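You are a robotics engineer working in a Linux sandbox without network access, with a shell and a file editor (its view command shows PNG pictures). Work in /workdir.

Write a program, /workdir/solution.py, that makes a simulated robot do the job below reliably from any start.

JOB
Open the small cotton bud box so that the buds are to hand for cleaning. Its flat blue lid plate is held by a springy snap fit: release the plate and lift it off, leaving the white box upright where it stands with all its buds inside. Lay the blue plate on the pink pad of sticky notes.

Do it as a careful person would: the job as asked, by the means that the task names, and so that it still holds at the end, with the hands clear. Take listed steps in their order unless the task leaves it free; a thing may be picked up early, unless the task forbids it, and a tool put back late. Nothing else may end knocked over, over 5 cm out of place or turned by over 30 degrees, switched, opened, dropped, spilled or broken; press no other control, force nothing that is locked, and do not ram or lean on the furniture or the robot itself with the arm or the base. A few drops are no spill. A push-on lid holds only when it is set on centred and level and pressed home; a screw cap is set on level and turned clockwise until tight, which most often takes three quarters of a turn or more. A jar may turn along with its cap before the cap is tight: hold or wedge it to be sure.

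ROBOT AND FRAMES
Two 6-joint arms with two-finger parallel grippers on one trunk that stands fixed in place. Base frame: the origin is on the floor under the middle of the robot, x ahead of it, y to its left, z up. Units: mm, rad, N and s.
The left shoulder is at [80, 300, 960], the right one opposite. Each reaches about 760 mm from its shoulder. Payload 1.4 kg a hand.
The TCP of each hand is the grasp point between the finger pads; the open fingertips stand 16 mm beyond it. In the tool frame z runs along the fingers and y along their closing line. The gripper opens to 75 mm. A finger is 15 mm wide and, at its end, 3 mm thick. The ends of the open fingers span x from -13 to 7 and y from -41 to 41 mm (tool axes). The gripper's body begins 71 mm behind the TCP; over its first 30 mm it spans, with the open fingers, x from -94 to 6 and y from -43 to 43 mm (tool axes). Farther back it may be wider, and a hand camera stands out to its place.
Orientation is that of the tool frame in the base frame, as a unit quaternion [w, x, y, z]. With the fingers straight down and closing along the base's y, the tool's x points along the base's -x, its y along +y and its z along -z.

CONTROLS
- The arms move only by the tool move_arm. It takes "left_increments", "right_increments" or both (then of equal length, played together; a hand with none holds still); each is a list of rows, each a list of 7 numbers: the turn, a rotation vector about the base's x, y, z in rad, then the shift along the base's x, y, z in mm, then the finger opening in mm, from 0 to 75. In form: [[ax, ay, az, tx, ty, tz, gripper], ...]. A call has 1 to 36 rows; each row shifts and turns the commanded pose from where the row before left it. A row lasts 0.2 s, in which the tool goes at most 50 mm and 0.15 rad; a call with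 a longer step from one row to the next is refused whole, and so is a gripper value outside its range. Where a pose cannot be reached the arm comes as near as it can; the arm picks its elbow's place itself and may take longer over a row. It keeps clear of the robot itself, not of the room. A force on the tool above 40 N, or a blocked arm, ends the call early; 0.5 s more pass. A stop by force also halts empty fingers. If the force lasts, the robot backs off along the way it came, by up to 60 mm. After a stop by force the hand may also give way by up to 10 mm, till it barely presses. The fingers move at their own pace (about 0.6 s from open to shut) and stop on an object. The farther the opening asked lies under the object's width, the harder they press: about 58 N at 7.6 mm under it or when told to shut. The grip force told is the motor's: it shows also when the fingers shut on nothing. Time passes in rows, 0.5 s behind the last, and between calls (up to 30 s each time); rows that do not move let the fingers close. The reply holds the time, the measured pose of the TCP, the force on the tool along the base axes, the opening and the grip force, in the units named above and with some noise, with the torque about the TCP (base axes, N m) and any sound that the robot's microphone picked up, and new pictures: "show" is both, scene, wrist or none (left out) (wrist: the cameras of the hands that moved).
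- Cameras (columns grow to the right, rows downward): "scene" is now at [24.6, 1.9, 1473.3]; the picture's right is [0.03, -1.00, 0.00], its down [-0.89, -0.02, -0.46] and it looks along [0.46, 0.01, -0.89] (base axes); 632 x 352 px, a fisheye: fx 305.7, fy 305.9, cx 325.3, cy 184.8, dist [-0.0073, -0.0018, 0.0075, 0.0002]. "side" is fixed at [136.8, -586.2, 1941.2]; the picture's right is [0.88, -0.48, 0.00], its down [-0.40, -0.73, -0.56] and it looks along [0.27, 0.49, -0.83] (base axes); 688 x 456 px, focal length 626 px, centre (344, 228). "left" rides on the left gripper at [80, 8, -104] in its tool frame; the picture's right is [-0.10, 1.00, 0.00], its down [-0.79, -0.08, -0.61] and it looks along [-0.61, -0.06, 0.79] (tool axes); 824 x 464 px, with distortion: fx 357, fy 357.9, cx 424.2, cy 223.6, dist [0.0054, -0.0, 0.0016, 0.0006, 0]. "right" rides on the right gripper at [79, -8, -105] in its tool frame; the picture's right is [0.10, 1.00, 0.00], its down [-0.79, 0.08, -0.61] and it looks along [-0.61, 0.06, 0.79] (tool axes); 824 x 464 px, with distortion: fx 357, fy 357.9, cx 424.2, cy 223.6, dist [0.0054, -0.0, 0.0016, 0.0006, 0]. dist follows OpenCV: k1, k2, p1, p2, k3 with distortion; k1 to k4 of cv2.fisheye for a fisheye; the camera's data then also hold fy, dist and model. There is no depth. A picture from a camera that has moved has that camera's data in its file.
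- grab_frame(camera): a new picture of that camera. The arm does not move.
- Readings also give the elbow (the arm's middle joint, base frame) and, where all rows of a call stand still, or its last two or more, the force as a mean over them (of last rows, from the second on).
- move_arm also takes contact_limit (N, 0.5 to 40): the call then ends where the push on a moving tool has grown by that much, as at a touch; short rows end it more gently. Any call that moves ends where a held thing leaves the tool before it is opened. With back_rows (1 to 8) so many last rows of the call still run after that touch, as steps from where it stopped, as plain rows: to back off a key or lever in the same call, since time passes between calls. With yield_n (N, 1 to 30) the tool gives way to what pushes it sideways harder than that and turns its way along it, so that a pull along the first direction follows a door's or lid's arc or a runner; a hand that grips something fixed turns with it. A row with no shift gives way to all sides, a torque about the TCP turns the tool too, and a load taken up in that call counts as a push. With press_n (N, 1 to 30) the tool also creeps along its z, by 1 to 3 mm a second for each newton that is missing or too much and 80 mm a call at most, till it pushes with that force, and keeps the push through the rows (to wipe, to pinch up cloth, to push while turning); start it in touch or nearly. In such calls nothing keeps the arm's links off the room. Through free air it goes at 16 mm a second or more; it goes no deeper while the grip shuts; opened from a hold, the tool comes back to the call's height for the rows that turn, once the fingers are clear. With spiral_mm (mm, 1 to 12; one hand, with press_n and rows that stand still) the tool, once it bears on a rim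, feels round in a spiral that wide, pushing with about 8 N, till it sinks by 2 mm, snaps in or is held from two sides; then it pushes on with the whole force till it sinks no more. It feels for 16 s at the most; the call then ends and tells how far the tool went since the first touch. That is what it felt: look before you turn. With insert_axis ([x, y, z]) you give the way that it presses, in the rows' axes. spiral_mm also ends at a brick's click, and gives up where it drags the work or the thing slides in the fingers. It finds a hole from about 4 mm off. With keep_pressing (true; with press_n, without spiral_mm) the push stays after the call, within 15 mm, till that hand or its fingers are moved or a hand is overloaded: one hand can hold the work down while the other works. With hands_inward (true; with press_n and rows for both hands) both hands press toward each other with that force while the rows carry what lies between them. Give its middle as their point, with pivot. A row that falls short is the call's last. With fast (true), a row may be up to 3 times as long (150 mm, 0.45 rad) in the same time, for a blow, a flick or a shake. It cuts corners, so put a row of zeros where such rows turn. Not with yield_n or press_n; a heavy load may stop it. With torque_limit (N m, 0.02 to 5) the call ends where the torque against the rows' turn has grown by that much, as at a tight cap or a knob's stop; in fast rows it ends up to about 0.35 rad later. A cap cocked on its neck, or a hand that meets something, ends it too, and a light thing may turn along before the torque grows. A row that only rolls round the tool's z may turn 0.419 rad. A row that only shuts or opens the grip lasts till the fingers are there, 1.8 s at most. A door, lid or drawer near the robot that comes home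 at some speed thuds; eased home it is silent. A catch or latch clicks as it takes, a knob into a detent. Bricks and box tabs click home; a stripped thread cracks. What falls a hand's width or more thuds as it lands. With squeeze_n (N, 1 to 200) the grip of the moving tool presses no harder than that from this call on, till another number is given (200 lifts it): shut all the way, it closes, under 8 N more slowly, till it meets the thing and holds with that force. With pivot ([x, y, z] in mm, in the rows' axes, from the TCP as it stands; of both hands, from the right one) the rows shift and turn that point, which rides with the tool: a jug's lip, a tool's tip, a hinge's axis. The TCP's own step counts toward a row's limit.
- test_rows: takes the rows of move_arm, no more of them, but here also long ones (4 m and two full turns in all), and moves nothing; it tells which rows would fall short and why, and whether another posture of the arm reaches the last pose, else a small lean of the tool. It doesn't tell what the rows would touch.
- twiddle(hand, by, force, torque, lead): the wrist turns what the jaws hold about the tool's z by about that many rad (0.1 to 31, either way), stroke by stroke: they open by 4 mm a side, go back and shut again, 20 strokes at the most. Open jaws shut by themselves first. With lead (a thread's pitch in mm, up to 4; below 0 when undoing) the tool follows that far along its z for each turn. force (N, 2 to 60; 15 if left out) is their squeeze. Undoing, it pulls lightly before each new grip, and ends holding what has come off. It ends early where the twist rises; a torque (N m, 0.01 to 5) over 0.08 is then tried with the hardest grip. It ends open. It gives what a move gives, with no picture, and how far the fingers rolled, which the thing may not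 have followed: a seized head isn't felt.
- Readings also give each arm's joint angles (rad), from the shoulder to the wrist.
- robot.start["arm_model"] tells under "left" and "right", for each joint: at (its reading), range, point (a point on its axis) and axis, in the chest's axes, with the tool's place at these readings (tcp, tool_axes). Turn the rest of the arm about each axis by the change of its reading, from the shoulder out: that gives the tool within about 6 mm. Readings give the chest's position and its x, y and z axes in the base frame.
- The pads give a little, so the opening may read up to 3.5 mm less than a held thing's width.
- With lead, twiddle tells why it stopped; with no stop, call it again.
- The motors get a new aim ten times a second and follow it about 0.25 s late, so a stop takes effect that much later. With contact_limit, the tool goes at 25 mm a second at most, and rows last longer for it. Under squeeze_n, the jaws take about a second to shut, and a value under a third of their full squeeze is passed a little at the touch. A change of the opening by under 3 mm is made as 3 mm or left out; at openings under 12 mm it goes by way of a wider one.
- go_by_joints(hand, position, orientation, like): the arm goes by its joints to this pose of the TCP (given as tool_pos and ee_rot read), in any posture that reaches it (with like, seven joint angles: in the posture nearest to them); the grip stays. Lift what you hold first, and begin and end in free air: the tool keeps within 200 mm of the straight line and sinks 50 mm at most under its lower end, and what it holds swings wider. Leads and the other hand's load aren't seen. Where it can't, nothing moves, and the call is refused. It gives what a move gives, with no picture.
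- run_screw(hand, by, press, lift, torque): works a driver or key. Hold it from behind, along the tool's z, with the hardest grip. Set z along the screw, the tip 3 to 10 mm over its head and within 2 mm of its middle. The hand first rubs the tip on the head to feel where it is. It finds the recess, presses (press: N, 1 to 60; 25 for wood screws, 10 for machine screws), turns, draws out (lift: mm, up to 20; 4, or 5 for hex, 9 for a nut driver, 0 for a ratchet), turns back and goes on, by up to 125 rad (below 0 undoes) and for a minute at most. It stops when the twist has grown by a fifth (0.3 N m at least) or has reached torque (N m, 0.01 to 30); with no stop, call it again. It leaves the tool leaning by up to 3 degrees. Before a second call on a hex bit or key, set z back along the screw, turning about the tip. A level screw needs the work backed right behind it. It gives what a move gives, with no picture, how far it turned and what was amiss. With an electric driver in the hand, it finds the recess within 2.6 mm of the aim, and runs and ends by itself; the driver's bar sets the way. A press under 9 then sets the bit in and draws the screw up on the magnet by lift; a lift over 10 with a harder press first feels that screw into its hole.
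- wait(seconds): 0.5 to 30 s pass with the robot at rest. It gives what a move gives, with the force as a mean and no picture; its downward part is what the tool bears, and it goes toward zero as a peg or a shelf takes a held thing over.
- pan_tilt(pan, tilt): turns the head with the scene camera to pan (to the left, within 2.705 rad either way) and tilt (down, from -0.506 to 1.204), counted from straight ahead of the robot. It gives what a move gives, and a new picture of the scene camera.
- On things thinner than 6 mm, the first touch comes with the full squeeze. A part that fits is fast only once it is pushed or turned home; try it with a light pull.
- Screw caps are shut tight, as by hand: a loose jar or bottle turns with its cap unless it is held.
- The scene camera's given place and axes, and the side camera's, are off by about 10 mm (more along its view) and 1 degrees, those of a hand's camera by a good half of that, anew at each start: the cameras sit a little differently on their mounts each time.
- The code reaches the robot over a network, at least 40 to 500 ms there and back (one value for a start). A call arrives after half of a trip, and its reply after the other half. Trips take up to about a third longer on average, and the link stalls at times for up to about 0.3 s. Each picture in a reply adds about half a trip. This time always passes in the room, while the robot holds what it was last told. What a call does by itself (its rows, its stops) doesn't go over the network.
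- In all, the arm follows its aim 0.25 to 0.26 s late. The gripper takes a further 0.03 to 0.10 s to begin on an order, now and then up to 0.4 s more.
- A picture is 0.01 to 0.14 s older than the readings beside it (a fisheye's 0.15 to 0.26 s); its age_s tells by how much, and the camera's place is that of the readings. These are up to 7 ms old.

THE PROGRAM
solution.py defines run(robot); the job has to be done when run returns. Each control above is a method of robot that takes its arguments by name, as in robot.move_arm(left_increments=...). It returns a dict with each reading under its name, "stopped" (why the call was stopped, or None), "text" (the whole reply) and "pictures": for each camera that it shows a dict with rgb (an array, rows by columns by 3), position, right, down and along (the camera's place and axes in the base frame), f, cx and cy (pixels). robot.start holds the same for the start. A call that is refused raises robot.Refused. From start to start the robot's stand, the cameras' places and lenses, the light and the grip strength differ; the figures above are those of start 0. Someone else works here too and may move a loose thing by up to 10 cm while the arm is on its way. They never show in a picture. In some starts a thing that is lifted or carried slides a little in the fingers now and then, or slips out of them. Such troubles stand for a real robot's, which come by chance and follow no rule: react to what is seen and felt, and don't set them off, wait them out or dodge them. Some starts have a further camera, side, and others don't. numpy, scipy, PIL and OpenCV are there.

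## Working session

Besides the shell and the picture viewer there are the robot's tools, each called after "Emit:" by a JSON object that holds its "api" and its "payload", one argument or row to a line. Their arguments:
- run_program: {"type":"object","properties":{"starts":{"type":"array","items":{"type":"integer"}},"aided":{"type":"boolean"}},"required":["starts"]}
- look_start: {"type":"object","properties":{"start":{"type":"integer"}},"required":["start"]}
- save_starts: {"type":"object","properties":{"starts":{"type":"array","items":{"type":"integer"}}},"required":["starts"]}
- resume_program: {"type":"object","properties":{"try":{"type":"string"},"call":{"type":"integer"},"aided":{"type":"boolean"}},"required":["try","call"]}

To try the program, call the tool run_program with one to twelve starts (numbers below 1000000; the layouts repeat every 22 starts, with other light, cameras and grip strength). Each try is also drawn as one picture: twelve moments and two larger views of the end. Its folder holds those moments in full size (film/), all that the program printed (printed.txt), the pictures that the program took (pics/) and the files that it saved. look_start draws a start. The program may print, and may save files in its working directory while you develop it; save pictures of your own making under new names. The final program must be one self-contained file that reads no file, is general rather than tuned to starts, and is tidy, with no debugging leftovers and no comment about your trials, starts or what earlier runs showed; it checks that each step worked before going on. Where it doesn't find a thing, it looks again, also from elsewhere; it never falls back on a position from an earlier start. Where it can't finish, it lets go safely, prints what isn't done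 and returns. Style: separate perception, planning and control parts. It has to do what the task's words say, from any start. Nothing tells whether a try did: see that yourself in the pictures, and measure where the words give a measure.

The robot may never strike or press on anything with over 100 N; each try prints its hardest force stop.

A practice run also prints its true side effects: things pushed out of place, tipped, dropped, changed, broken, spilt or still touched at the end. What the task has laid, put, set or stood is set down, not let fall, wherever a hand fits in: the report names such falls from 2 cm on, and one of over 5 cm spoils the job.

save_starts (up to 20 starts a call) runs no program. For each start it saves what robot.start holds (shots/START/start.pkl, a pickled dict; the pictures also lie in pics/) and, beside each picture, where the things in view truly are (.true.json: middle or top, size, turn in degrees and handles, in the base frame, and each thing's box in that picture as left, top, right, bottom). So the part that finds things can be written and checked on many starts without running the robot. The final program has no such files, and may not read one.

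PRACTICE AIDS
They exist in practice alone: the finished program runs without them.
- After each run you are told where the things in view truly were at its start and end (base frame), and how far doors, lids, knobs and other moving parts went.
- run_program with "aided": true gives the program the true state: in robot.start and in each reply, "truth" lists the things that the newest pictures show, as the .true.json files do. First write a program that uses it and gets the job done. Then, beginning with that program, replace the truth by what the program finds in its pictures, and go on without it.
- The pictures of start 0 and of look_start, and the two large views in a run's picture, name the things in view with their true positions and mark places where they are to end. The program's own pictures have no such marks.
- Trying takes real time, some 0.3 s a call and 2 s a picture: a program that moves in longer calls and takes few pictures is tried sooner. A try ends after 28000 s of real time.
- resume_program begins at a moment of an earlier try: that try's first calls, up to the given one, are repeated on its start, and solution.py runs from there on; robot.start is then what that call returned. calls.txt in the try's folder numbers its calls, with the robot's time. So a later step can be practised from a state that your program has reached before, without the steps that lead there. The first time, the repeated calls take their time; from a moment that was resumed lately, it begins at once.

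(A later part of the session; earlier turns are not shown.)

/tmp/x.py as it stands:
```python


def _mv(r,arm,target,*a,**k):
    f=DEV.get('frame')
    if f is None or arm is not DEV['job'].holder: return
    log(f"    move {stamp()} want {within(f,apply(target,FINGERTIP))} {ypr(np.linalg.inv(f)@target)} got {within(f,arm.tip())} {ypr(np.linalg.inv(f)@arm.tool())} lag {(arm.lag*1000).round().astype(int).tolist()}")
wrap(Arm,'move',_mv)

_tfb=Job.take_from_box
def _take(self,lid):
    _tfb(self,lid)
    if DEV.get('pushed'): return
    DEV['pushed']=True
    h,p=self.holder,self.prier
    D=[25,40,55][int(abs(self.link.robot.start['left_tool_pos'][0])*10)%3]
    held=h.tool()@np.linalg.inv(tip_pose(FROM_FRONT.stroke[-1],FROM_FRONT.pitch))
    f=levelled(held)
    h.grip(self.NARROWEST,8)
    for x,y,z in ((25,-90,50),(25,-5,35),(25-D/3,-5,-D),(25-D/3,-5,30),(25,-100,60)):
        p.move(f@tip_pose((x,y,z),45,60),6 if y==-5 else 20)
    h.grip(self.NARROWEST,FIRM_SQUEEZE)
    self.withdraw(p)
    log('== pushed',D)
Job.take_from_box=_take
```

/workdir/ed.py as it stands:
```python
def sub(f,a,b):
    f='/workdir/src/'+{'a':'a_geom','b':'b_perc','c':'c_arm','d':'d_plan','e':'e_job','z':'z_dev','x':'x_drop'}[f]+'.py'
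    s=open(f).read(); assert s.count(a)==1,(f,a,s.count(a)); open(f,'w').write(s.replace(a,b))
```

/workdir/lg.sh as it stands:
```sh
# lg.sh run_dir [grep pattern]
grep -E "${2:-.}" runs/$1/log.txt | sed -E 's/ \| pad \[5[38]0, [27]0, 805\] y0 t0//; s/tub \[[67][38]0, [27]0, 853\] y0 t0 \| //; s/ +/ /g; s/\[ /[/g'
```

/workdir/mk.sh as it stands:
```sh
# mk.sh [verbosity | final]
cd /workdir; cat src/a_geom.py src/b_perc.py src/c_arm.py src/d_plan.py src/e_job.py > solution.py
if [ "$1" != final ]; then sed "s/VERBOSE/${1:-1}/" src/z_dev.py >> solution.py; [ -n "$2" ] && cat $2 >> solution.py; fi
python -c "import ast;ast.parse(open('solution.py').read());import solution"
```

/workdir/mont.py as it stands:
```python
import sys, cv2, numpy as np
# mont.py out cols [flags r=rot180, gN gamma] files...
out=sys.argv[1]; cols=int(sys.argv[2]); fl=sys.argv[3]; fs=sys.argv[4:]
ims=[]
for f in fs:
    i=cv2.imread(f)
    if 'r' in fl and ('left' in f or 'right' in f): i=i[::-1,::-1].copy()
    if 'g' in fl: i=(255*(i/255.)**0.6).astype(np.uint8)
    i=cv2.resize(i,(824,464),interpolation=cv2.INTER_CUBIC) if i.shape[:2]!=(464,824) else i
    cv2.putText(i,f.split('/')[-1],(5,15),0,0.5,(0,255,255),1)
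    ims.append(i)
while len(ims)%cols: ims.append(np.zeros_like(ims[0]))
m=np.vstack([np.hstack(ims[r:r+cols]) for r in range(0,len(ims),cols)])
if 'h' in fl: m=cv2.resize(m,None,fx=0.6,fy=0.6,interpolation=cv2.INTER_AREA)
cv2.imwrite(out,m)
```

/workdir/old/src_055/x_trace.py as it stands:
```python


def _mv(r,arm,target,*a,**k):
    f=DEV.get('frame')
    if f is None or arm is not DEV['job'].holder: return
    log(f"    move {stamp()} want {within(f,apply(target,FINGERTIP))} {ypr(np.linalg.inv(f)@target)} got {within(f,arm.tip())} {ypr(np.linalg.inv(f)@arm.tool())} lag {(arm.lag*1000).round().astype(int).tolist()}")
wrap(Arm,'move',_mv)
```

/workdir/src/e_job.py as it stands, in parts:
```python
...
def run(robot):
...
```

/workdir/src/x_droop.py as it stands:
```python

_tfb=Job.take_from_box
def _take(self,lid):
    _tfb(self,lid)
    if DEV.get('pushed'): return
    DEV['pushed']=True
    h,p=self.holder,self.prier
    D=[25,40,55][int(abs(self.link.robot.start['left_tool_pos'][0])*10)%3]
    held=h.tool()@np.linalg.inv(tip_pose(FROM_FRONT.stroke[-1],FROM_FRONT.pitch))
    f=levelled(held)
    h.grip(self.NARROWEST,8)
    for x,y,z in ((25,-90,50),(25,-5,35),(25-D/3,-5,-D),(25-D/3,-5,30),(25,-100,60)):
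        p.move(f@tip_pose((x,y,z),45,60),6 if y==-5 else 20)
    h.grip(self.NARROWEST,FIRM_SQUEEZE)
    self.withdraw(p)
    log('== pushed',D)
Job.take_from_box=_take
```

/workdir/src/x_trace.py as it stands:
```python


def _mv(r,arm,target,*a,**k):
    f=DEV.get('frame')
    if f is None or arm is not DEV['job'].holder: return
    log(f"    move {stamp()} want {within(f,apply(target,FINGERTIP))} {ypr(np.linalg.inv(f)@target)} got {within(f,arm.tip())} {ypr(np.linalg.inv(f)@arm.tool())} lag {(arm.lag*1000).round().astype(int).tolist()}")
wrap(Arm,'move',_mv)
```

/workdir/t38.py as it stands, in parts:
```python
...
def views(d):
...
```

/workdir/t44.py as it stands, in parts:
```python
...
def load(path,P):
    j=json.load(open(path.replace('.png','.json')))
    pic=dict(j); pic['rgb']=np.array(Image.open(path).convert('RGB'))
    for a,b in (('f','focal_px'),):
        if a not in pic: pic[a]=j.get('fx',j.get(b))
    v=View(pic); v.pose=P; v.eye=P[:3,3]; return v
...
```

```bash
cd /workdir && sed -i 's/tip_pose((x,y,z),45,60)/tip_pose((x,y,z),8,60)/' src/x_droop.py && cat src/x_trace.py src/x_droop.py > /tmp/x.py; sh mk.sh 1 /tmp/x.py; for s in 58 62; do sh lg.sh 056_start$s | cut -c1-170 | sed -n '/take_from_box/,$p' | sed 's/ lag.*//' | head -32; done
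```

```text
== take_from_box #73 t94 
 grip left 58.0 -> 67.6 g8.6 #74 t95 tip [563.9 20.6 981.5] 
 !! move: the right hand cannot reach [609. -79. 1058.]
== withdraw #74 t95 
 move #75 t98 want [-233.9 80.1 -75.2] [49.4 0.4 -3.6] got [-233.7 78.5 -76. ] [49.8 -0.2 -3.9]
 locate pink pad #76 t98 [574.5 10.1 821. ] [0.2 -1. -2.9] moved [-3.2 -15.1 -3.9] tip [-80.5 99.8 84.2]
 -> [573.1 9.9 819.9] skew left [1.7 4.5 -0. ]
 move #77 t99 want [-80.1 90. 80. ] [51. -0.3 -0.3] got [-81.2 90.1 77.8] [51.1 0. -0.3]
 locate pink pad #78 t99 [572. 7.1 820. ] [-0.2 0.1 -3.2] moved [-0.9 -2.9 0.1] tip [-80.7 92.3 77.8]
 -> [572.1 7.3 819.8] skew left [1.9 4.4 -0. ]
== find_pad #78 t99 
 move #79 t101 want [-55. -0. 79.7] [41.9 0.2 0.3] got [-55.4 -0.2 78.3] [42.3 -0.1 0.1]
 padfront True 0.05 1.00 1.00 1.00 1.00 1.00 1.00 1.00 1.00 1.00 1.00 1.00 1.00 1.00 1.00 1.00 0.00
 edge #80 t101 moved [-1.5 0.1 -0.3] roll 1.2 tip [-27.5 -0.2 -9.7] [16. -0.2 -0.6]
 droop 0
 move #81 t104 want [-23.7 -0. 41.6] [42. -0. -0.] got [-25.3 0. 38.4] [42.4 0.1 0.6]
 grip left 58.0 -> 67.6 g8.3 #82 t105 tip [546.9 8.7 858.3] 
 move #83 t106 want [-23.7 -0. 30.6] [42. -0. -0.] got [-22.4 0.3 31.9] [41.9 0.1 -0.1]
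 move #84 t108 want [-29.2 -0. 15.2] [42. -0. -0.] got [-25.7 -1.6 22.2] [40.8 -0.3 -0.8]
 move #85 t110 want [-31. -0. -1.] [42. -0. -0.] got [-28.1 -2. 5.4] [41.1 -0.3 -0.5]
 grip left 75.0 -> 75.1 g0.0 #86 t111 tip [543.7 6.2 824.9] 
 move #87 t113 want [-46.3 -2.6 31.1] [41.3 -0.9 -0.9] got [-46.2 -2.3 31.7] [41.3 -0.9 -0.8]
== lay #87 t113 
 move #88 t114 want [-80. -0. 80.] [50. 0. 0.] got [-79.9 -0.4 81.1] [49.9 0.2 0.2]
 locate blue plate #89 t114 [573. -0.3 822.7] [-1.1 1. -2.8] moved [1.3 -7.5 -1.7] tip [-82.5 6.2 76.9]
 padround True 0.29
== check #90 t114 
== withdraw #90 t114 
 grip left 75.0 -> 75.1 g0.1 #91 t116 tip [492.3 11.2 901. ] 
 move #92 t118 want [-109. 5.4 115.2] [48.9 1.1 1.9] got [-107.2 4.7 117.4] [48.5 0.6 1.4]
 move #93 t119 want [-129.4 4. 140. ] [48.9 1.1 1.9] got [-129.1 4.4 141.1] [48.6 0.9 1.7]
 move #94 t122 want [-14.4 222.3 252.4] [14.1 -6.9 1.2] got [-14.5 223.7 250. ] [14.4 -7. 1.4]
== take_from_box #70 t92 
 grip left 58.0 -> 67.8 g9.5 #71 t94 tip [520.1 23.8 977.2] 
 !! move: the right hand cannot reach [575. -71. 1054.]
== withdraw #71 t94 
 move #72 t96 want [-231.3 120.7 -98.7] [49.9 1.4 5.4] got [-232.8 119.8 -100.7] [50.5 1.4 5.2]
 locate pink pad #73 t96 [538.6 20.5 814.6] [1.9 -0.2 3.7] moved [13. -14.8 26.2] tip [-87.4 111.1 48.6]
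 -> [538.4 18.8 817.8] skew left [5.6 2.5 0. ]
 move #74 t97 want [-79.9 91. 80.6] [50.2 -2.3 -2.9] got [-78. 89. 80.4] [50.1 -2.4 -3.2]
 locate pink pad #75 t97 [537. 15. 817.9] [-0.5 -0.2 3.4] moved [-1.7 -3.7 0. ] tip [-76.8 90.6 80.6]
 -> [536.7 15.6 816.9] skew left [6.1 2.7 0. ]
== find_pad #75 t97 
 move #76 t100 want [-55. 0. 79.2] [42.1 0.4 0.6] got [-53.4 -2.8 83.1] [41.9 0.1 0.2]
 padfront True 1.00 1.00 1.00 1.00 1.00 1.00 1.00 1.00 1.00 1.00 1.00 1.00 1.00 1.00 0.33 0.00 0.10
 edge #77 t100 moved [-8.5 -0.6 -1.9] roll -0.1 tip [-20.5 0.5 -8.1] [16. -0.3 -1. ]
 droop 0
 move #78 t102 want [-23.7 -0. 41.6] [42. -0. -0.] got [-23.8 0.4 43.1] [41.9 -0.1 -0.1]
 grip left 58.0 -> 67.8 g8.6 #79 t103 tip [512.9 14.7 860. ] 
 move #80 t105 want [-23.7 -0. 30.6] [42. -0. -0.] got [-24.1 -0.6 30.1] [42. 0.1 0. ]
 move #81 t106 want [-29.2 -0. 15.2] [42. -0. -0.] got [-26.9 -1. 18.6] [41.5 -0.4 -0.7]
 move #82 t109 want [-31. 0. -1.] [42. -0. -0.] got [-26.6 -1.5 4.8] [40.6 -0.3 -0.8]
 grip left 75.0 -> 75.1 g0.1 #83 t110 tip [508.4 13.4 819.9] 
 move #84 t112 want [-46.4 -0.6 29. ] [41.1 -0.1 -0.5] got [-46.6 1.3 26.2] [41.7 0.5 0.1]
== lay #84 t112 
 move #85 t113 want [-80. 0. 80.] [50. 0. 0.] got [-80.4 0.6 79.7] [50.4 0.5 0.5]
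 locate blue plate #86 t113 [540.8 16.9 821.2] [-0.5 1.3 4.8] moved [4.1 1. -0.2] tip [-86.2 1.1 73.5]
 padround True 0.48
== check #87 t113 
== withdraw #87 t113 
 grip left 75.0 -> 75.1 g0.0 #88 t114 tip [456.6 11.5 896.6] 
 move #89 t116 want [-112.5 1.3 111.7] [49. -0.4 1.2] got [-112.2 1.7 108.8] [49.4 -0.5 1.3]
 move #90 t118 want [-133.1 2.7 138.5] [49. -0.4 1.2] got [-133.5 4. 135.5] [49.4 -0.5 1.3]
 move #91 t121 want [44.7 204.8 252.4] [13.8 -14.6 0.8] got [43. 205.8 248.4] [14.1 -14.3 1. ]
```

Emit:
{"api": "run_program", "payload": {
  "starts": [58,60,62,63,64,65]
}}

```text
start 58: the program ran to its end; ended at 144 s after 103 calls; force stops 0; side effects: none; picture: runs/057_start58/film.png
truly, at the start (base frame, mm): cotton bud box middle [730.0, 20.0, 921.0], turned 0.0 degrees; black USB plug middle [593.0, 193.0, 804.0], turned -59.0 degrees; black USB lead middle [618.0, 361.0, 802.0]; inspection lamp switch middle [580.0, 540.0, 822.0], turned to 0.0 degrees (shut 0.0, open 14.0); white USB lead middle [574.0, 555.0, 809.0]; second white USB plug middle [694.0, 439.0, 804.0], turned -23.0 degrees; sticky notes middle [580.0, 20.0, 805.0], turned 0.0 degrees; inspection lamp middle [650.0, 573.0, 955.0], turned 20.0 degrees; dark grey laptop middle [614.0, 230.0, 521.0], turned -90.0 degrees; toner tub lid middle [730.0, 20.0, 907.0], turned 0.0 degrees; cotton bud box lid middle [730.0, 20.0, 932.0], turned 0.0 degrees; beige toner tub middle [730.0, 20.0, 853.0], turned 0.0 degrees; second black USB plug middle [836.0, 284.0, 804.0], turned -42.0 degrees; black laptop lid middle [618.0, 192.0, 510.0], turned to -0.0 degrees (shut 0.0, open 135.0)
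truly, at the end (base frame, mm): cotton bud box middle [735.0, 22.0, 921.0], turned 0.0 degrees; black USB plug middle [593.0, 193.0, 804.0], turned -59.0 degrees; black USB lead middle [618.0, 361.0, 802.0]; toner tub lid middle [730.0, 20.0, 907.0], turned 0.0 degrees; cotton bud box lid middle [580.0, 17.0, 812.0], turned -1.0 degrees; sticky notes middle [585.0, 22.0, 805.0], turned -3.0 degrees; beige toner tub middle [730.0, 20.0, 853.0], turned 0.0 degrees; second white USB plug middle [694.0, 439.0, 804.0], turned -23.0 degrees; second black USB plug middle [836.0, 284.0, 804.0], turned -42.0 degrees; inspection lamp middle [650.0, 573.0, 955.0], turned 20.0 degrees; inspection lamp switch middle [580.0, 540.0, 822.0], turned to 0.0 degrees (shut 0.0, open 14.0); pen pot middle [910.0, 200.0, 849.0], turned 0.0 degrees; white USB lead middle [574.0, 555.0, 809.0]
truly, parts that move: inspection lamp switch turns from 0 (shut) to 14 (open) degrees: 0 at the start, 0 to 0 on the way, 0 at the end; black laptop lid turns from 0 (shut) to 135 (open) degrees: -0 at the start, -0 to -0 on the way, -0 at the end
Done: the box is open and its plate lies on the pad.

start 60: the program ran to its end; ended at 145 s after 98 calls; force stops 0; side effects: none; picture: runs/057_start60/film.png
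truly, at the start (base frame, mm): cotton bud box middle [680.0, 20.0, 921.0], turned 0.0 degrees; black USB plug middle [543.0, 193.0, 804.0], turned -59.0 degrees; black USB lead middle [568.0, 361.0, 802.0]; inspection lamp switch middle [530.0, 540.0, 822.0], turned to 0.0 degrees (shut 0.0, open 14.0); second white USB plug middle [644.0, 439.0, 804.0], turned -23.0 degrees; white USB lead middle [524.0, 555.0, 809.0]; sticky notes middle [530.0, 20.0, 805.0], turned 0.0 degrees; inspection lamp middle [600.0, 573.0, 955.0], turned 20.0 degrees; second black USB plug middle [786.0, 284.0, 804.0], turned -42.0 degrees; toner tub lid middle [680.0, 20.0, 907.0], turned 0.0 degrees; cotton bud box lid middle [680.0, 20.0, 932.0], turned 0.0 degrees; beige toner tub middle [680.0, 20.0, 853.0], turned 0.0 degrees; dark grey laptop middle [564.0, 230.0, 521.0], turned -90.0 degrees; black laptop lid middle [568.0, 192.0, 510.0], turned to -0.0 degrees (shut 0.0, open 135.0); black laptop middle [568.0, 192.0, 497.0], turned -91.0 degrees
truly, at the end (base frame, mm): cotton bud box middle [681.0, 23.0, 921.0], turned 1.0 degrees; black USB plug middle [543.0, 193.0, 804.0], turned -59.0 degrees; toner tub lid middle [680.0, 20.0, 907.0], turned 0.0 degrees; black USB lead middle [568.0, 361.0, 802.0]; cotton bud box lid middle [531.0, 20.0, 812.0], turned -1.0 degrees; beige toner tub middle [680.0, 20.0, 853.0], turned 0.0 degrees; sticky notes middle [537.0, 20.0, 805.0], turned -1.0 degrees; second white USB plug middle [644.0, 439.0, 804.0], turned -23.0 degrees; second black USB plug middle [786.0, 284.0, 804.0], turned -42.0 degrees; inspection lamp middle [600.0, 573.0, 955.0], turned 20.0 degrees; pen pot middle [860.0, 200.0, 849.0], turned 0.0 degrees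; white USB lead middle [524.0, 555.0, 809.0]
truly, parts that move: inspection lamp switch turns from 0 (shut) to 14 (open) degrees: 0 at the start, 0 to 0 on the way, 0 at the end; black laptop lid turns from 0 (shut) to 135 (open) degrees: -0 at the start, -0 to -0 on the way, -0 at the end
Done: the box is open and its plate lies on the pad.

start 62: the program ran to its end; ended at 158 s after 109 calls; force stops 0; side effects: none; picture: runs/057_start62/film.png
truly, at the start (base frame, mm): cotton bud box middle [680.0, 20.0, 921.0], turned 0.0 degrees; black USB lead middle [568.0, 361.0, 802.0]; black USB plug middle [543.0, 193.0, 804.0], turned -59.0 degrees; inspection lamp switch middle [530.0, 540.0, 822.0], turned to 0.0 degrees (shut 0.0, open 14.0); white USB lead middle [524.0, 555.0, 809.0]; second white USB plug middle [644.0, 439.0, 804.0], turned -23.0 degrees; inspection lamp middle [600.0, 573.0, 955.0], turned 20.0 degrees; sticky notes middle [530.0, 20.0, 805.0], turned 0.0 degrees; second black USB plug middle [786.0, 284.0, 804.0], turned -42.0 degrees; toner tub lid middle [680.0, 20.0, 907.0], turned 0.0 degrees; cotton bud box lid middle [680.0, 20.0, 932.0], turned 0.0 degrees; beige toner tub middle [680.0, 20.0, 853.0], turned 0.0 degrees; dark grey laptop middle [564.0, 230.0, 521.0], turned -90.0 degrees; black laptop lid middle [568.0, 192.0, 510.0], turned to -0.0 degrees (shut 0.0, open 135.0); black laptop middle [568.0, 192.0, 497.0], turned -91.0 degrees
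truly, at the end (base frame, mm): cotton bud box middle [681.0, 26.0, 921.0], turned 1.0 degrees; black USB plug middle [543.0, 193.0, 804.0], turned -59.0 degrees; toner tub lid middle [680.0, 21.0, 907.0], turned 0.0 degrees; black USB lead middle [568.0, 361.0, 802.0]; cotton bud box lid middle [541.0, 22.0, 812.0], turned 1.0 degrees; beige toner tub middle [680.0, 21.0, 853.0], turned 0.0 degrees; sticky notes middle [530.0, 20.0, 805.0], turned 0.0 degrees; second white USB plug middle [644.0, 439.0, 804.0], turned -23.0 degrees; second black USB plug middle [786.0, 284.0, 804.0], turned -42.0 degrees; pen pot middle [860.0, 200.0, 849.0], turned 0.0 degrees; inspection lamp middle [600.0, 573.0, 955.0], turned 20.0 degrees; white USB lead middle [524.0, 555.0, 809.0]
truly, parts that move: inspection lamp switch turns from 0 (shut) to 14 (open) degrees: 0 at the start, 0 to 0 on the way, 0 at the end; black laptop lid turns from 0 (shut) to 135 (open) degrees: -0 at the start, -0 to -0 on the way, -0 at the end; dark grey laptop lid turns from 0 (shut) to 135 (open) degrees: 92 at the start, 92 to 92 on the way, 92 at the end; dark grey laptop power key slides from 0 (shut) to 1 (open) mm: -0 at the start, -0 to -0 on the way, -0 at the end
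Done: the box is open and its plate lies on the pad.

start 63: the program ran to its end; ended at 151 s after 96 calls; force stops 0; side effects: none; picture: runs/057_start63/film.png
truly, at the start (base frame, mm): cotton bud box middle [680.0, 20.0, 921.0], turned 0.0 degrees; black USB plug middle [543.0, 193.0, 804.0], turned -59.0 degrees; black USB lead middle [568.0, 361.0, 802.0]; inspection lamp switch middle [530.0, 540.0, 822.0], turned to 0.0 degrees (shut 0.0, open 14.0); white USB lead middle [524.0, 555.0, 809.0]; second white USB plug middle [644.0, 439.0, 804.0], turned -23.0 degrees; sticky notes middle [530.0, 20.0, 805.0], turned 0.0 degrees; inspection lamp middle [600.0, 573.0, 955.0], turned 20.0 degrees; second black USB plug middle [786.0, 284.0, 804.0], turned -42.0 degrees; toner tub lid middle [680.0, 20.0, 907.0], turned 0.0 degrees; cotton bud box lid middle [680.0, 20.0, 932.0], turned 0.0 degrees; beige toner tub middle [680.0, 20.0, 853.0], turned 0.0 degrees; dark grey laptop middle [564.0, 230.0, 521.0], turned -90.0 degrees; black laptop lid middle [568.0, 192.0, 510.0], turned to -0.0 degrees (shut 0.0, open 135.0); black laptop middle [568.0, 192.0, 497.0], turned -91.0 degrees
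truly, at the end (base frame, mm): cotton bud box middle [682.0, 23.0, 921.0], turned -1.0 degrees; black USB plug middle [543.0, 193.0, 804.0], turned -59.0 degrees; toner tub lid middle [680.0, 20.0, 907.0], turned 0.0 degrees; black USB lead middle [568.0, 361.0, 802.0]; cotton bud box lid middle [538.0, 23.0, 812.0], turned -1.0 degrees; beige toner tub middle [680.0, 20.0, 853.0], turned 0.0 degrees; sticky notes middle [539.0, 16.0, 805.0], turned 4.0 degrees; second white USB plug middle [644.0, 439.0, 804.0], turned -23.0 degrees; second black USB plug middle [786.0, 284.0, 804.0], turned -42.0 degrees; inspection lamp middle [600.0, 573.0, 955.0], turned 20.0 degrees; pen pot middle [860.0, 200.0, 849.0], turned 0.0 degrees; white USB lead middle [524.0, 555.0, 809.0]
truly, parts that move: inspection lamp switch turns from 0 (shut) to 14 (open) degrees: 0 at the start, 0 to 0 on the way, 0 at the end; black laptop lid turns from 0 (shut) to 135 (open) degrees: -0 at the start, -0 to -0 on the way, -0 at the end
Done: the box is open and its plate lies on the pad.

start 64: the program ran to its end; ended at 147 s after 93 calls; force stops 0; side effects: none; picture: runs/057_start64/film.png
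truly, at the start (base frame, mm): cotton bud box middle [680.0, 20.0, 921.0], turned 0.0 degrees; black USB plug middle [543.0, 193.0, 804.0], turned -59.0 degrees; black USB lead middle [568.0, 361.0, 802.0]; inspection lamp switch middle [530.0, 540.0, 822.0], turned to 0.0 degrees (shut 0.0, open 14.0); second white USB plug middle [644.0, 439.0, 804.0], turned -23.0 degrees; white USB lead middle [524.0, 555.0, 809.0]; sticky notes middle [530.0, 20.0, 805.0], turned 0.0 degrees; inspection lamp middle [600.0, 573.0, 955.0], turned 20.0 degrees; second black USB plug middle [786.0, 284.0, 804.0], turned -42.0 degrees; toner tub lid middle [680.0, 20.0, 907.0], turned 0.0 degrees; cotton bud box lid middle [680.0, 20.0, 932.0], turned 0.0 degrees; beige toner tub middle [680.0, 20.0, 853.0], turned 0.0 degrees; dark grey laptop middle [564.0, 230.0, 521.0], turned -90.0 degrees; black laptop lid middle [568.0, 192.0, 510.0], turned to -0.0 degrees (shut 0.0, open 135.0); black laptop middle [568.0, 192.0, 497.0], turned -91.0 degrees
truly, at the end (base frame, mm): cotton bud box middle [679.0, 22.0, 921.0], turned -1.0 degrees; black USB plug middle [543.0, 193.0, 804.0], turned -59.0 degrees; toner tub lid middle [679.0, 19.0, 907.0], turned 0.0 degrees; black USB lead middle [568.0, 361.0, 802.0]; cotton bud box lid middle [529.0, 18.0, 812.0], turned -3.0 degrees; beige toner tub middle [679.0, 19.0, 853.0], turned 0.0 degrees; sticky notes middle [536.0, 22.0, 805.0], turned -4.0 degrees; second white USB plug middle [644.0, 439.0, 804.0], turned -23.0 degrees; second black USB plug middle [786.0, 284.0, 804.0], turned -42.0 degrees; inspection lamp middle [600.0, 573.0, 955.0], turned 20.0 degrees; pen pot middle [860.0, 200.0, 849.0], turned 0.0 degrees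; white USB lead middle [524.0, 555.0, 809.0]
truly, parts that move: inspection lamp switch turns from 0 (shut) to 14 (open) degrees: 0 at the start, 0 to 0 on the way, 0 at the end; black laptop lid turns from 0 (shut) to 135 (open) degrees: -0 at the start, -0 to -0 on the way, -0 at the end
Done: the box is open and its plate lies on the pad.

start 65: the program ran to its end; ended at 168 s after 102 calls; force stops 0; side effects: none; picture: runs/057_start65/film.png
truly, at the start (base frame, mm): cotton bud box middle [680.0, 20.0, 921.0], turned 0.0 degrees; black USB plug middle [543.0, 193.0, 804.0], turned -59.0 degrees; black USB lead middle [568.0, 361.0, 802.0]; inspection lamp switch middle [530.0, 540.0, 822.0], turned to 0.0 degrees (shut 0.0, open 14.0); second white USB plug middle [644.0, 439.0, 804.0], turned -23.0 degrees; white USB lead middle [524.0, 555.0, 809.0]; sticky notes middle [530.0, 20.0, 805.0], turned 0.0 degrees; inspection lamp middle [600.0, 573.0, 955.0], turned 20.0 degrees; second black USB plug middle [786.0, 284.0, 804.0], turned -42.0 degrees; toner tub lid middle [680.0, 20.0, 907.0], turned 0.0 degrees; cotton bud box lid middle [680.0, 20.0, 932.0], turned 0.0 degrees; beige toner tub middle [680.0, 20.0, 853.0], turned 0.0 degrees; dark grey laptop middle [564.0, 230.0, 521.0], turned -90.0 degrees; black laptop lid middle [568.0, 192.0, 510.0], turned to -0.0 degrees (shut 0.0, open 135.0); black laptop middle [568.0, 192.0, 497.0], turned -91.0 degrees
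truly, at the end (base frame, mm): cotton bud box middle [683.0, 19.0, 921.0], turned 4.0 degrees; black USB plug middle [543.0, 193.0, 804.0], turned -59.0 degrees; toner tub lid middle [680.0, 19.0, 907.0], turned 0.0 degrees; black USB lead middle [568.0, 361.0, 802.0]; cotton bud box lid middle [535.0, 21.0, 812.0], turned 0.0 degrees; beige toner tub middle [680.0, 19.0, 853.0], turned 0.0 degrees; sticky notes middle [538.0, 14.0, 805.0], turned 3.0 degrees; second white USB plug middle [644.0, 439.0, 804.0], turned -23.0 degrees; second black USB plug middle [786.0, 284.0, 804.0], turned -42.0 degrees; inspection lamp middle [600.0, 573.0, 955.0], turned 20.0 degrees; pen pot middle [860.0, 200.0, 849.0], turned 0.0 degrees; white USB lead middle [524.0, 555.0, 809.0]
truly, parts that move: inspection lamp switch turns from 0 (shut) to 14 (open) degrees: 0 at the start, 0 to 0 on the way, 0 at the end; black laptop lid turns from 0 (shut) to 135 (open) degrees: -0 at the start, -0 to -0 on the way, -0 at the end
Done: the box is open and its plate lies on the pad.
```

```bash
cd /workdir && for s in 58 60 62 63 64 65; do echo "--- $s"; sh lg.sh 057_start$s | cut -c1-170 | sed -n '/pushed/,/== check/p' | sed 's/ lag.*//' | grep -v -E '^ -> |find_pad|padfront' ; done | cut -c1-130
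```

```text
--- 58
== pushed 40
 move #84 t119 want [-242.9 89.9 -67.2] [49.5 9.7 8.5] got [-242.1 89.6 -67.6] [49.7 9.3 8.3]
 locate pink pad #85 t119 [575.5 9.6 821. ] [-0.1 -0.2 -3.2] moved [2.3 -14.8 -7.6] tip [-87.2 99.3 87.8]
 move #86 t120 want [-80. 90. 80.] [50.2 0.1 0.2] got [-77.4 89.1 78.8] [50. -0. 0.1]
 locate pink pad #87 t120 [573.9 8.6 821.6] [-0.1 -0.5 -3.5] moved [-1.2 -1.3 1.2] tip [-76. 89.8 78.5]
 move #88 t122 want [-55. -0. 79.7] [42.5 0.1 0.1] got [-55.1 -2.2 80.3] [42.4 0. -0.2]
 edge #89 t122 moved [2.1 0.2 -2.5] roll -0.3 tip [-31.1 -0.1 -7.5] [16. 0.2 0.9]
 droop 0
 move #90 t125 want [-23.7 -0. 41.6] [42. -0. 0.] got [-24. -1.7 42.9] [41.7 -0.2 -0.2]
 grip left 58.0 -> 67.6 g9.5 #91 t126 tip [550.8 7.1 864.4] 
 move #92 t128 want [-23.7 -0. 30.6] [42. -0. 0.] got [-24.7 -0.6 29.8] [42.1 0.1 0.3]
 move #93 t130 want [-29.2 -0. 15.2] [42. -0. 0.] got [-25.9 -2.8 22.5] [40.5 -0.6 -0.8]
 move #94 t132 want [-31. 0. -1.] [42. -0. 0.] got [-28.5 -1.1 3.3] [41.1 -0.3 -0.6]
 grip left 75.0 -> 75.1 g0.0 #95 t133 tip [544.7 9.3 823.9] 
 move #96 t135 want [-46.6 -1.2 29.1] [41.1 -0.5 -0.6] got [-47.3 -0.5 28.5] [41.6 -0.2 -0.2]
== lay #96 t135 
 move #97 t137 want [-80. 0. 80.] [50. -0. -0.] got [-79.8 0.3 82.2] [49.8 0.3 0.1]
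 locate blue plate #98 t137 [575.7 1.4 823.2] [-0.8 0.8 -4.6] moved [2.9 -7.2 -2.1] tip [-84. 4.7 78.7]
 padround True 0.36
== check #99 t137 
--- 60
== pushed 55
 move #78 t117 want [-230.9 118.7 -69.8] [49.1 6.4 9.3] got [-232.7 120.3 -71. ] [49.5 6.9 9.9]
 locate pink pad #79 t117 [535.5 22.5 806.6] [0.8 0.3 1.1] moved [0.7 -19.8 2.3] tip [-81.1 113.5 74.5]
 move #80 t118 want [-80. 90.1 80.3] [49.8 -0.9 -1.2] got [-80.5 91.6 78.2] [50. -0.3 -1.1]
 locate pink pad #81 t118 [534.1 19. 808.6] [-0.1 -0.1 0.9] moved [-1.8 -2.5 0.2] tip [-78.9 93.6 77.9]
 move #82 t121 want [-55. -0. 79.8] [42.1 0.1 0.1] got [-55. -1.2 81.1] [42. -0.1 -0.2]
 edge #83 t121 moved [-2.7 0.4 -0.1] roll 0.6 tip [-26.3 -0.5 -9.9] [16. -0.3 -1. ]
 droop 12
 move #84 t124 want [-15.7 0. 54.3] [42. -0. 0.] got [-16.6 -0.7 53.4] [42.1 0.2 -0.1]
 grip left 58.0 -> 67.6 g8.8 #85 t125 tip [518.6 17.3 863.2] 
 move #86 t126 want [-15.7 0. 43.3] [42. -0. 0.] got [-15.9 -0.5 43.7] [41.9 -0.2 -0.3]
 move #87 t128 want [-24.1 0. 29.8] [42. -0. 0.] got [-19.6 -2.7 35.4] [40.5 -0.4 -0.9]
 move #88 t130 want [-29.2 0. 14.8] [42. -0. 0.] got [-26.6 -3.6 20.9] [40.8 -0.6 -1. ]
 move #89 t132 want [-31. 0. -1.] [42. -0. 0.] got [-27.1 -2.1 5. ] [40.8 -0.5 -0.8]
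 grip left 75.0 -> 75.0 g0.0 #90 t133 tip [505. 18.8 810.4] 
 move #91 t135 want [-47. 0.1 28. ] [41.2 -0.3 -0.4] got [-47.1 0.4 29.1] [41.1 -0.3 -0.2]
== lay #91 t135 
 move #92 t137 want [-80. 0. 80.] [50. -0. -0.] got [-80.5 -0.1 82.8] [49.8 0.2 0.2]
 locate blue plate #93 t137 [534.7 19.4 813. ] [-0. 0.2 -0.8] moved [0.7 0.2 0.2] tip [-81.3 -2.8 77.9]
 padround True 0.69
== check #94 t137 
--- 62
== pushed 40
 move #89 t130 want [-230.2 120.3 -100.6] [49.6 3. 7.1] got [-233.6 121.2 -102.9] [50.1 3.5 7.4]
 locate pink pad #90 t130 [538.9 20.2 814.6] [1.6 -0.7 4. ] moved [10.5 -15.9 27.2] tip [-86.1 113.8 48.6]
 move #91 t132 want [-79.6 90.9 80.5] [50.8 -1.9 -2.5] got [-79.1 90.6 80.3] [51.1 -2.1 -2.6]
 locate pink pad #92 t132 [536.5 15.3 816.9] [-0.3 0.4 3.6] moved [-2.1 -3.4 0.5] tip [-78.7 92.1 79.2]
 move #93 t134 want [-55. -0. 79.6] [41.6 0.3 0.4] got [-55.5 -0.1 80.5] [41.3 -0. -0.2]
 edge #94 t134 moved [-1.7 -0.3 0.6] roll -1.2 tip [-27.3 0.3 -10.6] [16. -0. -0.1]
 droop 12
 move #95 t137 want [-15.7 0. 54.3] [42. 0. 0.] got [-15.3 -0.2 55.1] [42.1 -0. -0. ]
 grip left 58.0 -> 67.5 g8.5 #96 t138 tip [522.7 14.3 871.8] 
 move #97 t139 want [-15.7 0. 43.3] [42. 0. 0.] got [-16.3 -0.4 42.6] [42.1 -0. 0.2]
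 move #98 t141 want [-24.1 -0. 29.8] [42. 0. 0.] got [-18.9 -1.6 34. ] [40.8 -0.4 -0.6]
 move #99 t143 want [-29.2 -0. 14.8] [42. 0. 0.] got [-22. -2.2 23.1] [40.4 -0.8 -1.1]
 move #100 t146 want [-31. -0. -1.] [42. 0. 0.] got [-24.8 -3. 6.6] [40.6 -0.8 -1.4]
 grip left 75.0 -> 75.1 g0.0 #101 t147 tip [510.5 12.7 821.2] 
 move #102 t149 want [-44.6 -1.3 30.3] [40.9 -0.7 -1.2] got [-42.5 -1.9 31.3] [40.7 -1.1 -1.3]
== lay #102 t149 
 move #103 t150 want [-80. -0. 80.] [50. 0. 0.] got [-77.4 0.1 82.4] [49.8 -0.8 -0.6]
 locate blue plate #104 t150 [541. 15.4 821.1] [-0.4 1.3 4.3] moved [4. -0.6 -0.3] tip [-83.1 1.3 76.4]
 padround True 0.51
== check #105 t150 
--- 63
== pushed 55
 move #77 t122 want [-254.5 90.1 -21.6] [49.8 5.3 10. ] got [-255.4 89.6 -19.1] [49.7 5.6 10.5]
 locate pink pad #78 t122 [539.9 25.6 808.2] [1. -0.6 1.3] moved [31.6 13.6 -39.6] tip [-109. 81.5 121.9]
 move #79 t124 want [-80.4 89.3 79.6] [50.6 -1.2 -1.5] got [-81.4 90.3 76.1] [51.1 -0.7 -0.8]
 locate pink pad #80 t124 [537.3 23.1 808. ] [0. 0.3 1.3] moved [-1.4 -0.4 -0.5] tip [-80.1 91.3 76.5]
 move #81 t126 want [-55. 0. 80.2] [41.7 -0. -0.1] got [-53.9 -1.6 82.1] [41.4 -0.2 -0.7]
 edge #82 t126 moved [0.5 -0. 1.5] roll -0.4 tip [-29.5 -0.1 -11.5] [16. -0.1 -0.4]
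 droop 0
 move #83 t130 want [-23.7 -0. 41.6] [42. -0. 0.] got [-23.9 -0. 41.8] [41.9 -0.4 -0.4]
 grip left 58.0 -> 67.6 g9.1 #84 t131 tip [514.6 22. 850.5] 
 move #85 t132 want [-23.7 -0. 30.6] [42. -0. 0.] got [-22.4 -1.9 36.7] [41. -0.2 -0.6]
 move #86 t135 want [-29.2 -0. 15.2] [42. -0. 0.] got [-27.5 -2.4 19.9] [41.1 -0.5 -0.9]
 move #87 t137 want [-31. 0. -1.] [42. -0. 0.] got [-29.1 -1.7 2.7] [41.4 -0.3 -0.3]
 grip left 75.0 -> 74.9 g0.0 #88 t138 tip [508.7 20.8 811.3] 
 move #89 t140 want [-47.1 -1.6 28.8] [41.3 -0.2 -0.4] got [-48.2 -0.4 27.9] [41.4 0.1 -0.1]
== lay #89 t140 
 move #90 t142 want [-80. -0. 80.] [50. -0. -0.] got [-80.9 1.5 82.2] [49.6 -0. 0.1]
 locate blue plate #91 t142 [543.8 22.9 816.3] [-0.3 -0.1 0.1] moved [6. -0.3 3.3] tip [-86.8 -0.2 74.6]
 padround True 0.49
== check #92 t142 
--- 64
== pushed 40
 move #73 t116 want [-224.9 88.8 -69.3] [49.6 5. 5. ] got [-225.7 89.8 -69.2] [49.6 4.9 5. ]
 locate pink pad #74 t116 [531.8 19.8 807.8] [-0.1 -0.3 -1.9] moved [-12.3 -3.5 8. ] tip [-71.6 91.7 72.6]
 move #75 t117 want [-80. 90. 80.] [50.3 0.1 0.1] got [-77.6 90.5 81.8] [50.2 -0.2 -0.1]
 locate pink pad #76 t117 [530.8 17.5 807. ] [-0.1 -0.2 -2.4] moved [-0.5 -2.4 -0.3] tip [-77.7 92.1 82.5]
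 move #77 t120 want [-55. 0. 79.7] [42.2 0.1 0.2] got [-54. -0.6 82. ] [42.1 0. -0.2]
 edge #78 t120 moved [-2.4 -1.3 1.6] roll 0.3 tip [-26.6 1.2 -11.6] [16. -0. -0.1]
 droop 14
 move #79 t123 want [-14.2 0. 56.3] [42. -0. -0.] got [-14.2 1.6 54.8] [42. 0.5 0.4]
 grip left 58.0 -> 67.5 g9.5 #80 t124 tip [518.7 17.8 862.6] 
 move #81 t126 want [-14.2 0. 45.3] [42. -0. -0.] got [-13.8 -1.3 45.7] [41.9 -0.1 -0.1]
 move #82 t128 want [-23.3 0. 31.3] [42. -0. -0.] got [-15.6 -2.4 41.5] [39.9 0. -0.9]
 move #83 t131 want [-29.1 0. 15.6] [42. -0. -0.] got [-23.7 -2.9 22.5] [40.4 -0.7 -1.3]
 move #84 t133 want [-31. 0. -1.] [42. -0. -0.] got [-25. -3.5 7.8] [40.3 -0.8 -1.5]
 grip left 75.0 -> 75.0 g0.1 #85 t134 tip [502. 18. 807.7] 
 move #86 t137 want [-46.5 -0.9 27.2] [41.3 -0.3 -0.5] got [-47.4 1.7 27.1] [41.6 0. -0.2]
== lay #86 t137 
 move #87 t138 want [-80. 0. 80.] [50. -0. -0.] got [-80. 2.2 81.4] [50.1 0.4 0.6]
 locate blue plate #88 t138 [533.5 15.1 813.2] [-0.1 -0.1 -6. ] moved [3.1 -2.5 2.2] tip [-83.1 -0.6 74.8]
 padround True 0.31
== check #89 t138 
--- 65
== pushed 40
 move #81 t134 want [-227.1 90.5 -93.9] [49.8 5.2 7.6] got [-228. 89.5 -95.3] [50.3 5.8 8.1]
 locate pink pad #82 t134 [540.1 12.3 804.4] [-3.3 5.5 -5.5] moved [3.5 5.7 11.5] tip [-97.9 70.7 62.9]
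 move #83 t136 want [-81.7 88.8 82.8] [44.6 3.5 5. ] got [-81. 90.6 81.5] [44.7 3.7 4.9]
 locate pink pad #84 t136 [540.6 22.8 811.7] [3.7 -6. -0.3] moved [-6.3 6.7 3.1] tip [-57. 96.3 75.8]
 move #85 t139 want [-54.6 0.5 85.9] [47.8 -4.1 -5.5] got [-52.8 -1.4 87.9] [47.3 -4.3 -5.6]
 edge #86 t139 moved [0. -0.5 2.8] roll 4.6 tip [-29. -0.5 -12.8] [15.9 -1.3 -4.8]
 droop 18
 move #87 t142 want [-10.8 -0. 60. ] [42. -0. -0.] got [-12.6 -1.2 60.2] [41.9 0.1 0.3]
 grip left 58.0 -> 67.7 g8.5 #88 t143 tip [520.2 17.1 871.3] 
 move #89 t145 want [-10.8 -0. 49. ] [42. -0. -0.] got [-11.4 0.1 50.2] [41.9 -0.1 -0. ]
 move #90 t147 want [-19.4 -0. 38.2] [42. -0. -0.] got [-16.5 -1.9 41.9] [41. -0.2 -0.7]
 move #91 t149 want [-25.8 -0. 26. ] [42. -0. -0.] got [-21.7 -2.4 31.3] [40.7 -0.5 -1.3]
 move #92 t151 want [-29.7 -0. 12.7] [42. -0. -0.] got [-25.6 -3.4 19.7] [40.8 -0.8 -1.6]
 move #93 t153 want [-31. -0. -1.] [42. -0. -0.] got [-28.7 -2.5 4.3] [41. -0.9 -1.2]
 grip left 75.0 -> 75.1 g0.1 #94 t154 tip [503.8 15.7 815.7] 
 move #95 t157 want [-46.6 -2.3 30.3] [41. -0.8 -1. ] got [-48.2 -0.5 30.4] [41.2 -0.7 -0.8]
== lay #95 t157 
 move #96 t158 want [-80. -0. 80.] [50. 0. 0.] got [-81.2 0.2 82.9] [49.9 -0.5 -0.7]
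 locate blue plate #97 t158 [536.7 15.4 819. ] [-0.2 0.2 -0.1] moved [4.3 -2.4 3.1] tip [-85.8 2.8 74.9]
 padround True 0.50
== check #98 t158 
```

```bash
cd /workdir && cat > t47.py <<'EOF'
import sys,glob,pickle,subprocess
fs=[]
for d in sys.argv[1:]:
    d='runs/'+d
    V=pickle.load(open(d+'/views.pkl','rb')); ps=sorted(glob.glob(d+'/pics/*_left.png'))[1:]
    k=[i for i,v in enumerate(V) if v[1]=='pink pad']
    fs+=[ps[V[i][4]-1] for i in (k[0],k[1],k[-1]+1)]
subprocess.run(['python','mont.py','m0.png','3','rgh']+fs)
EOF
python t47.py 057_start65 057_start64 057_start58
```

```text
(no output)
```

View /workdir/m0.png

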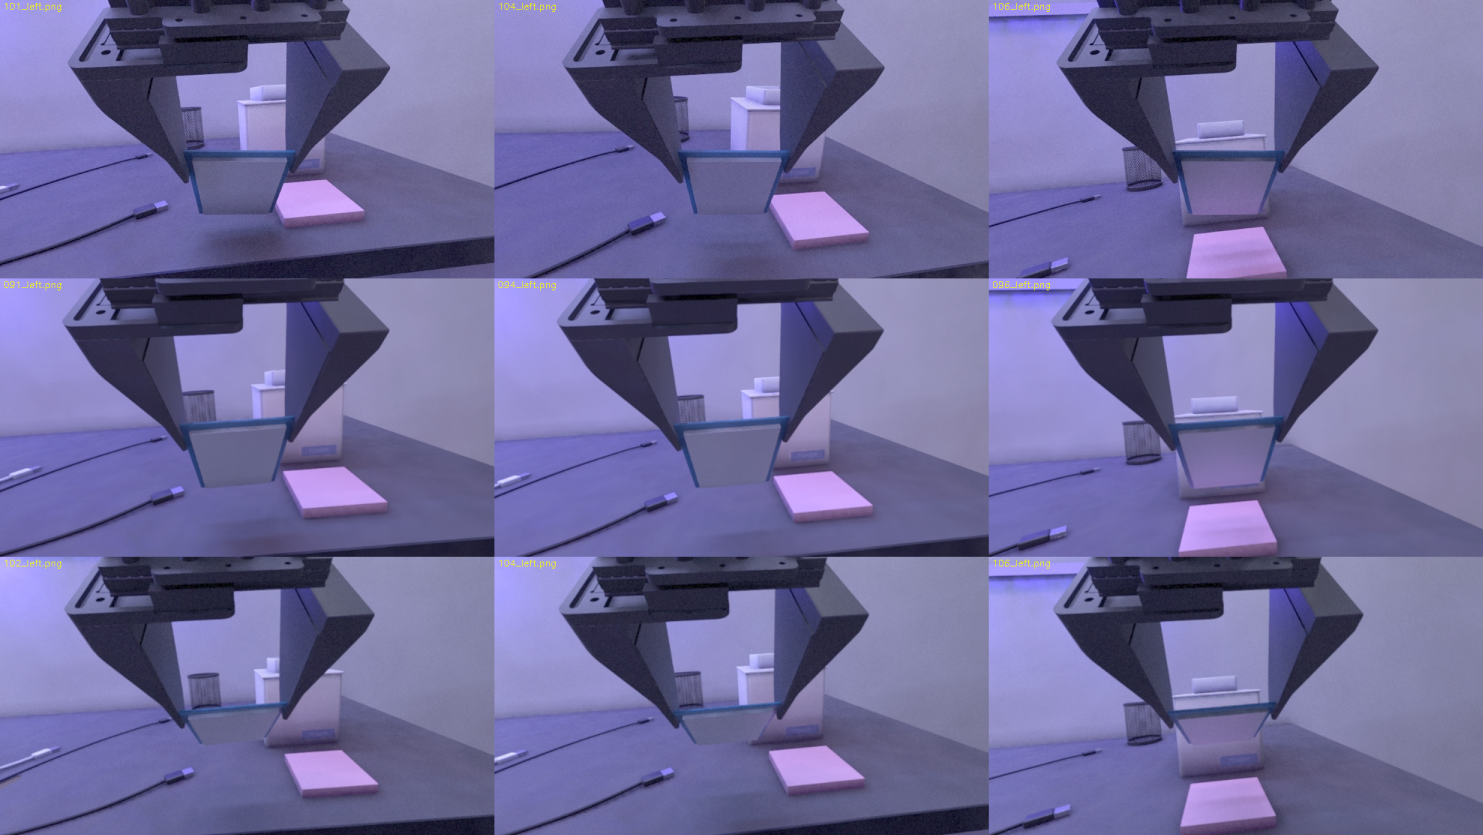

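```bash
cd /workdir && python - <<'EOF'
from ed import sub
sub('d','[(80, 90, 80, 50), (110, 95, 115, 52), (80, -90, 80, 50), (90, 85, 70, 44)]','[(80, 115, 80, 50), (110, 125, 115, 52), (80, -115, 80, 50), (90, 95, 70, 44)]')
EOF
sed -i 's/D=\[25,40,55\]/D=[65,75,90]/; s/(25-D\/3,-5,-D),(25-D\/3,-5,30)/(8,-5,-D),(20,-5,-D),(20,-5,30)/' src/x_droop.py && grep -n "for x,y,z" src/x_droop.py && cat src/x_trace.py src/x_droop.py > /tmp/x.py; sh mk.sh 1 /tmp/x.py
```

```text
12:    for x,y,z in ((25,-90,50),(25,-5,35),(8,-5,-D),(20,-5,-D),(20,-5,30),(25,-100,60)):
```

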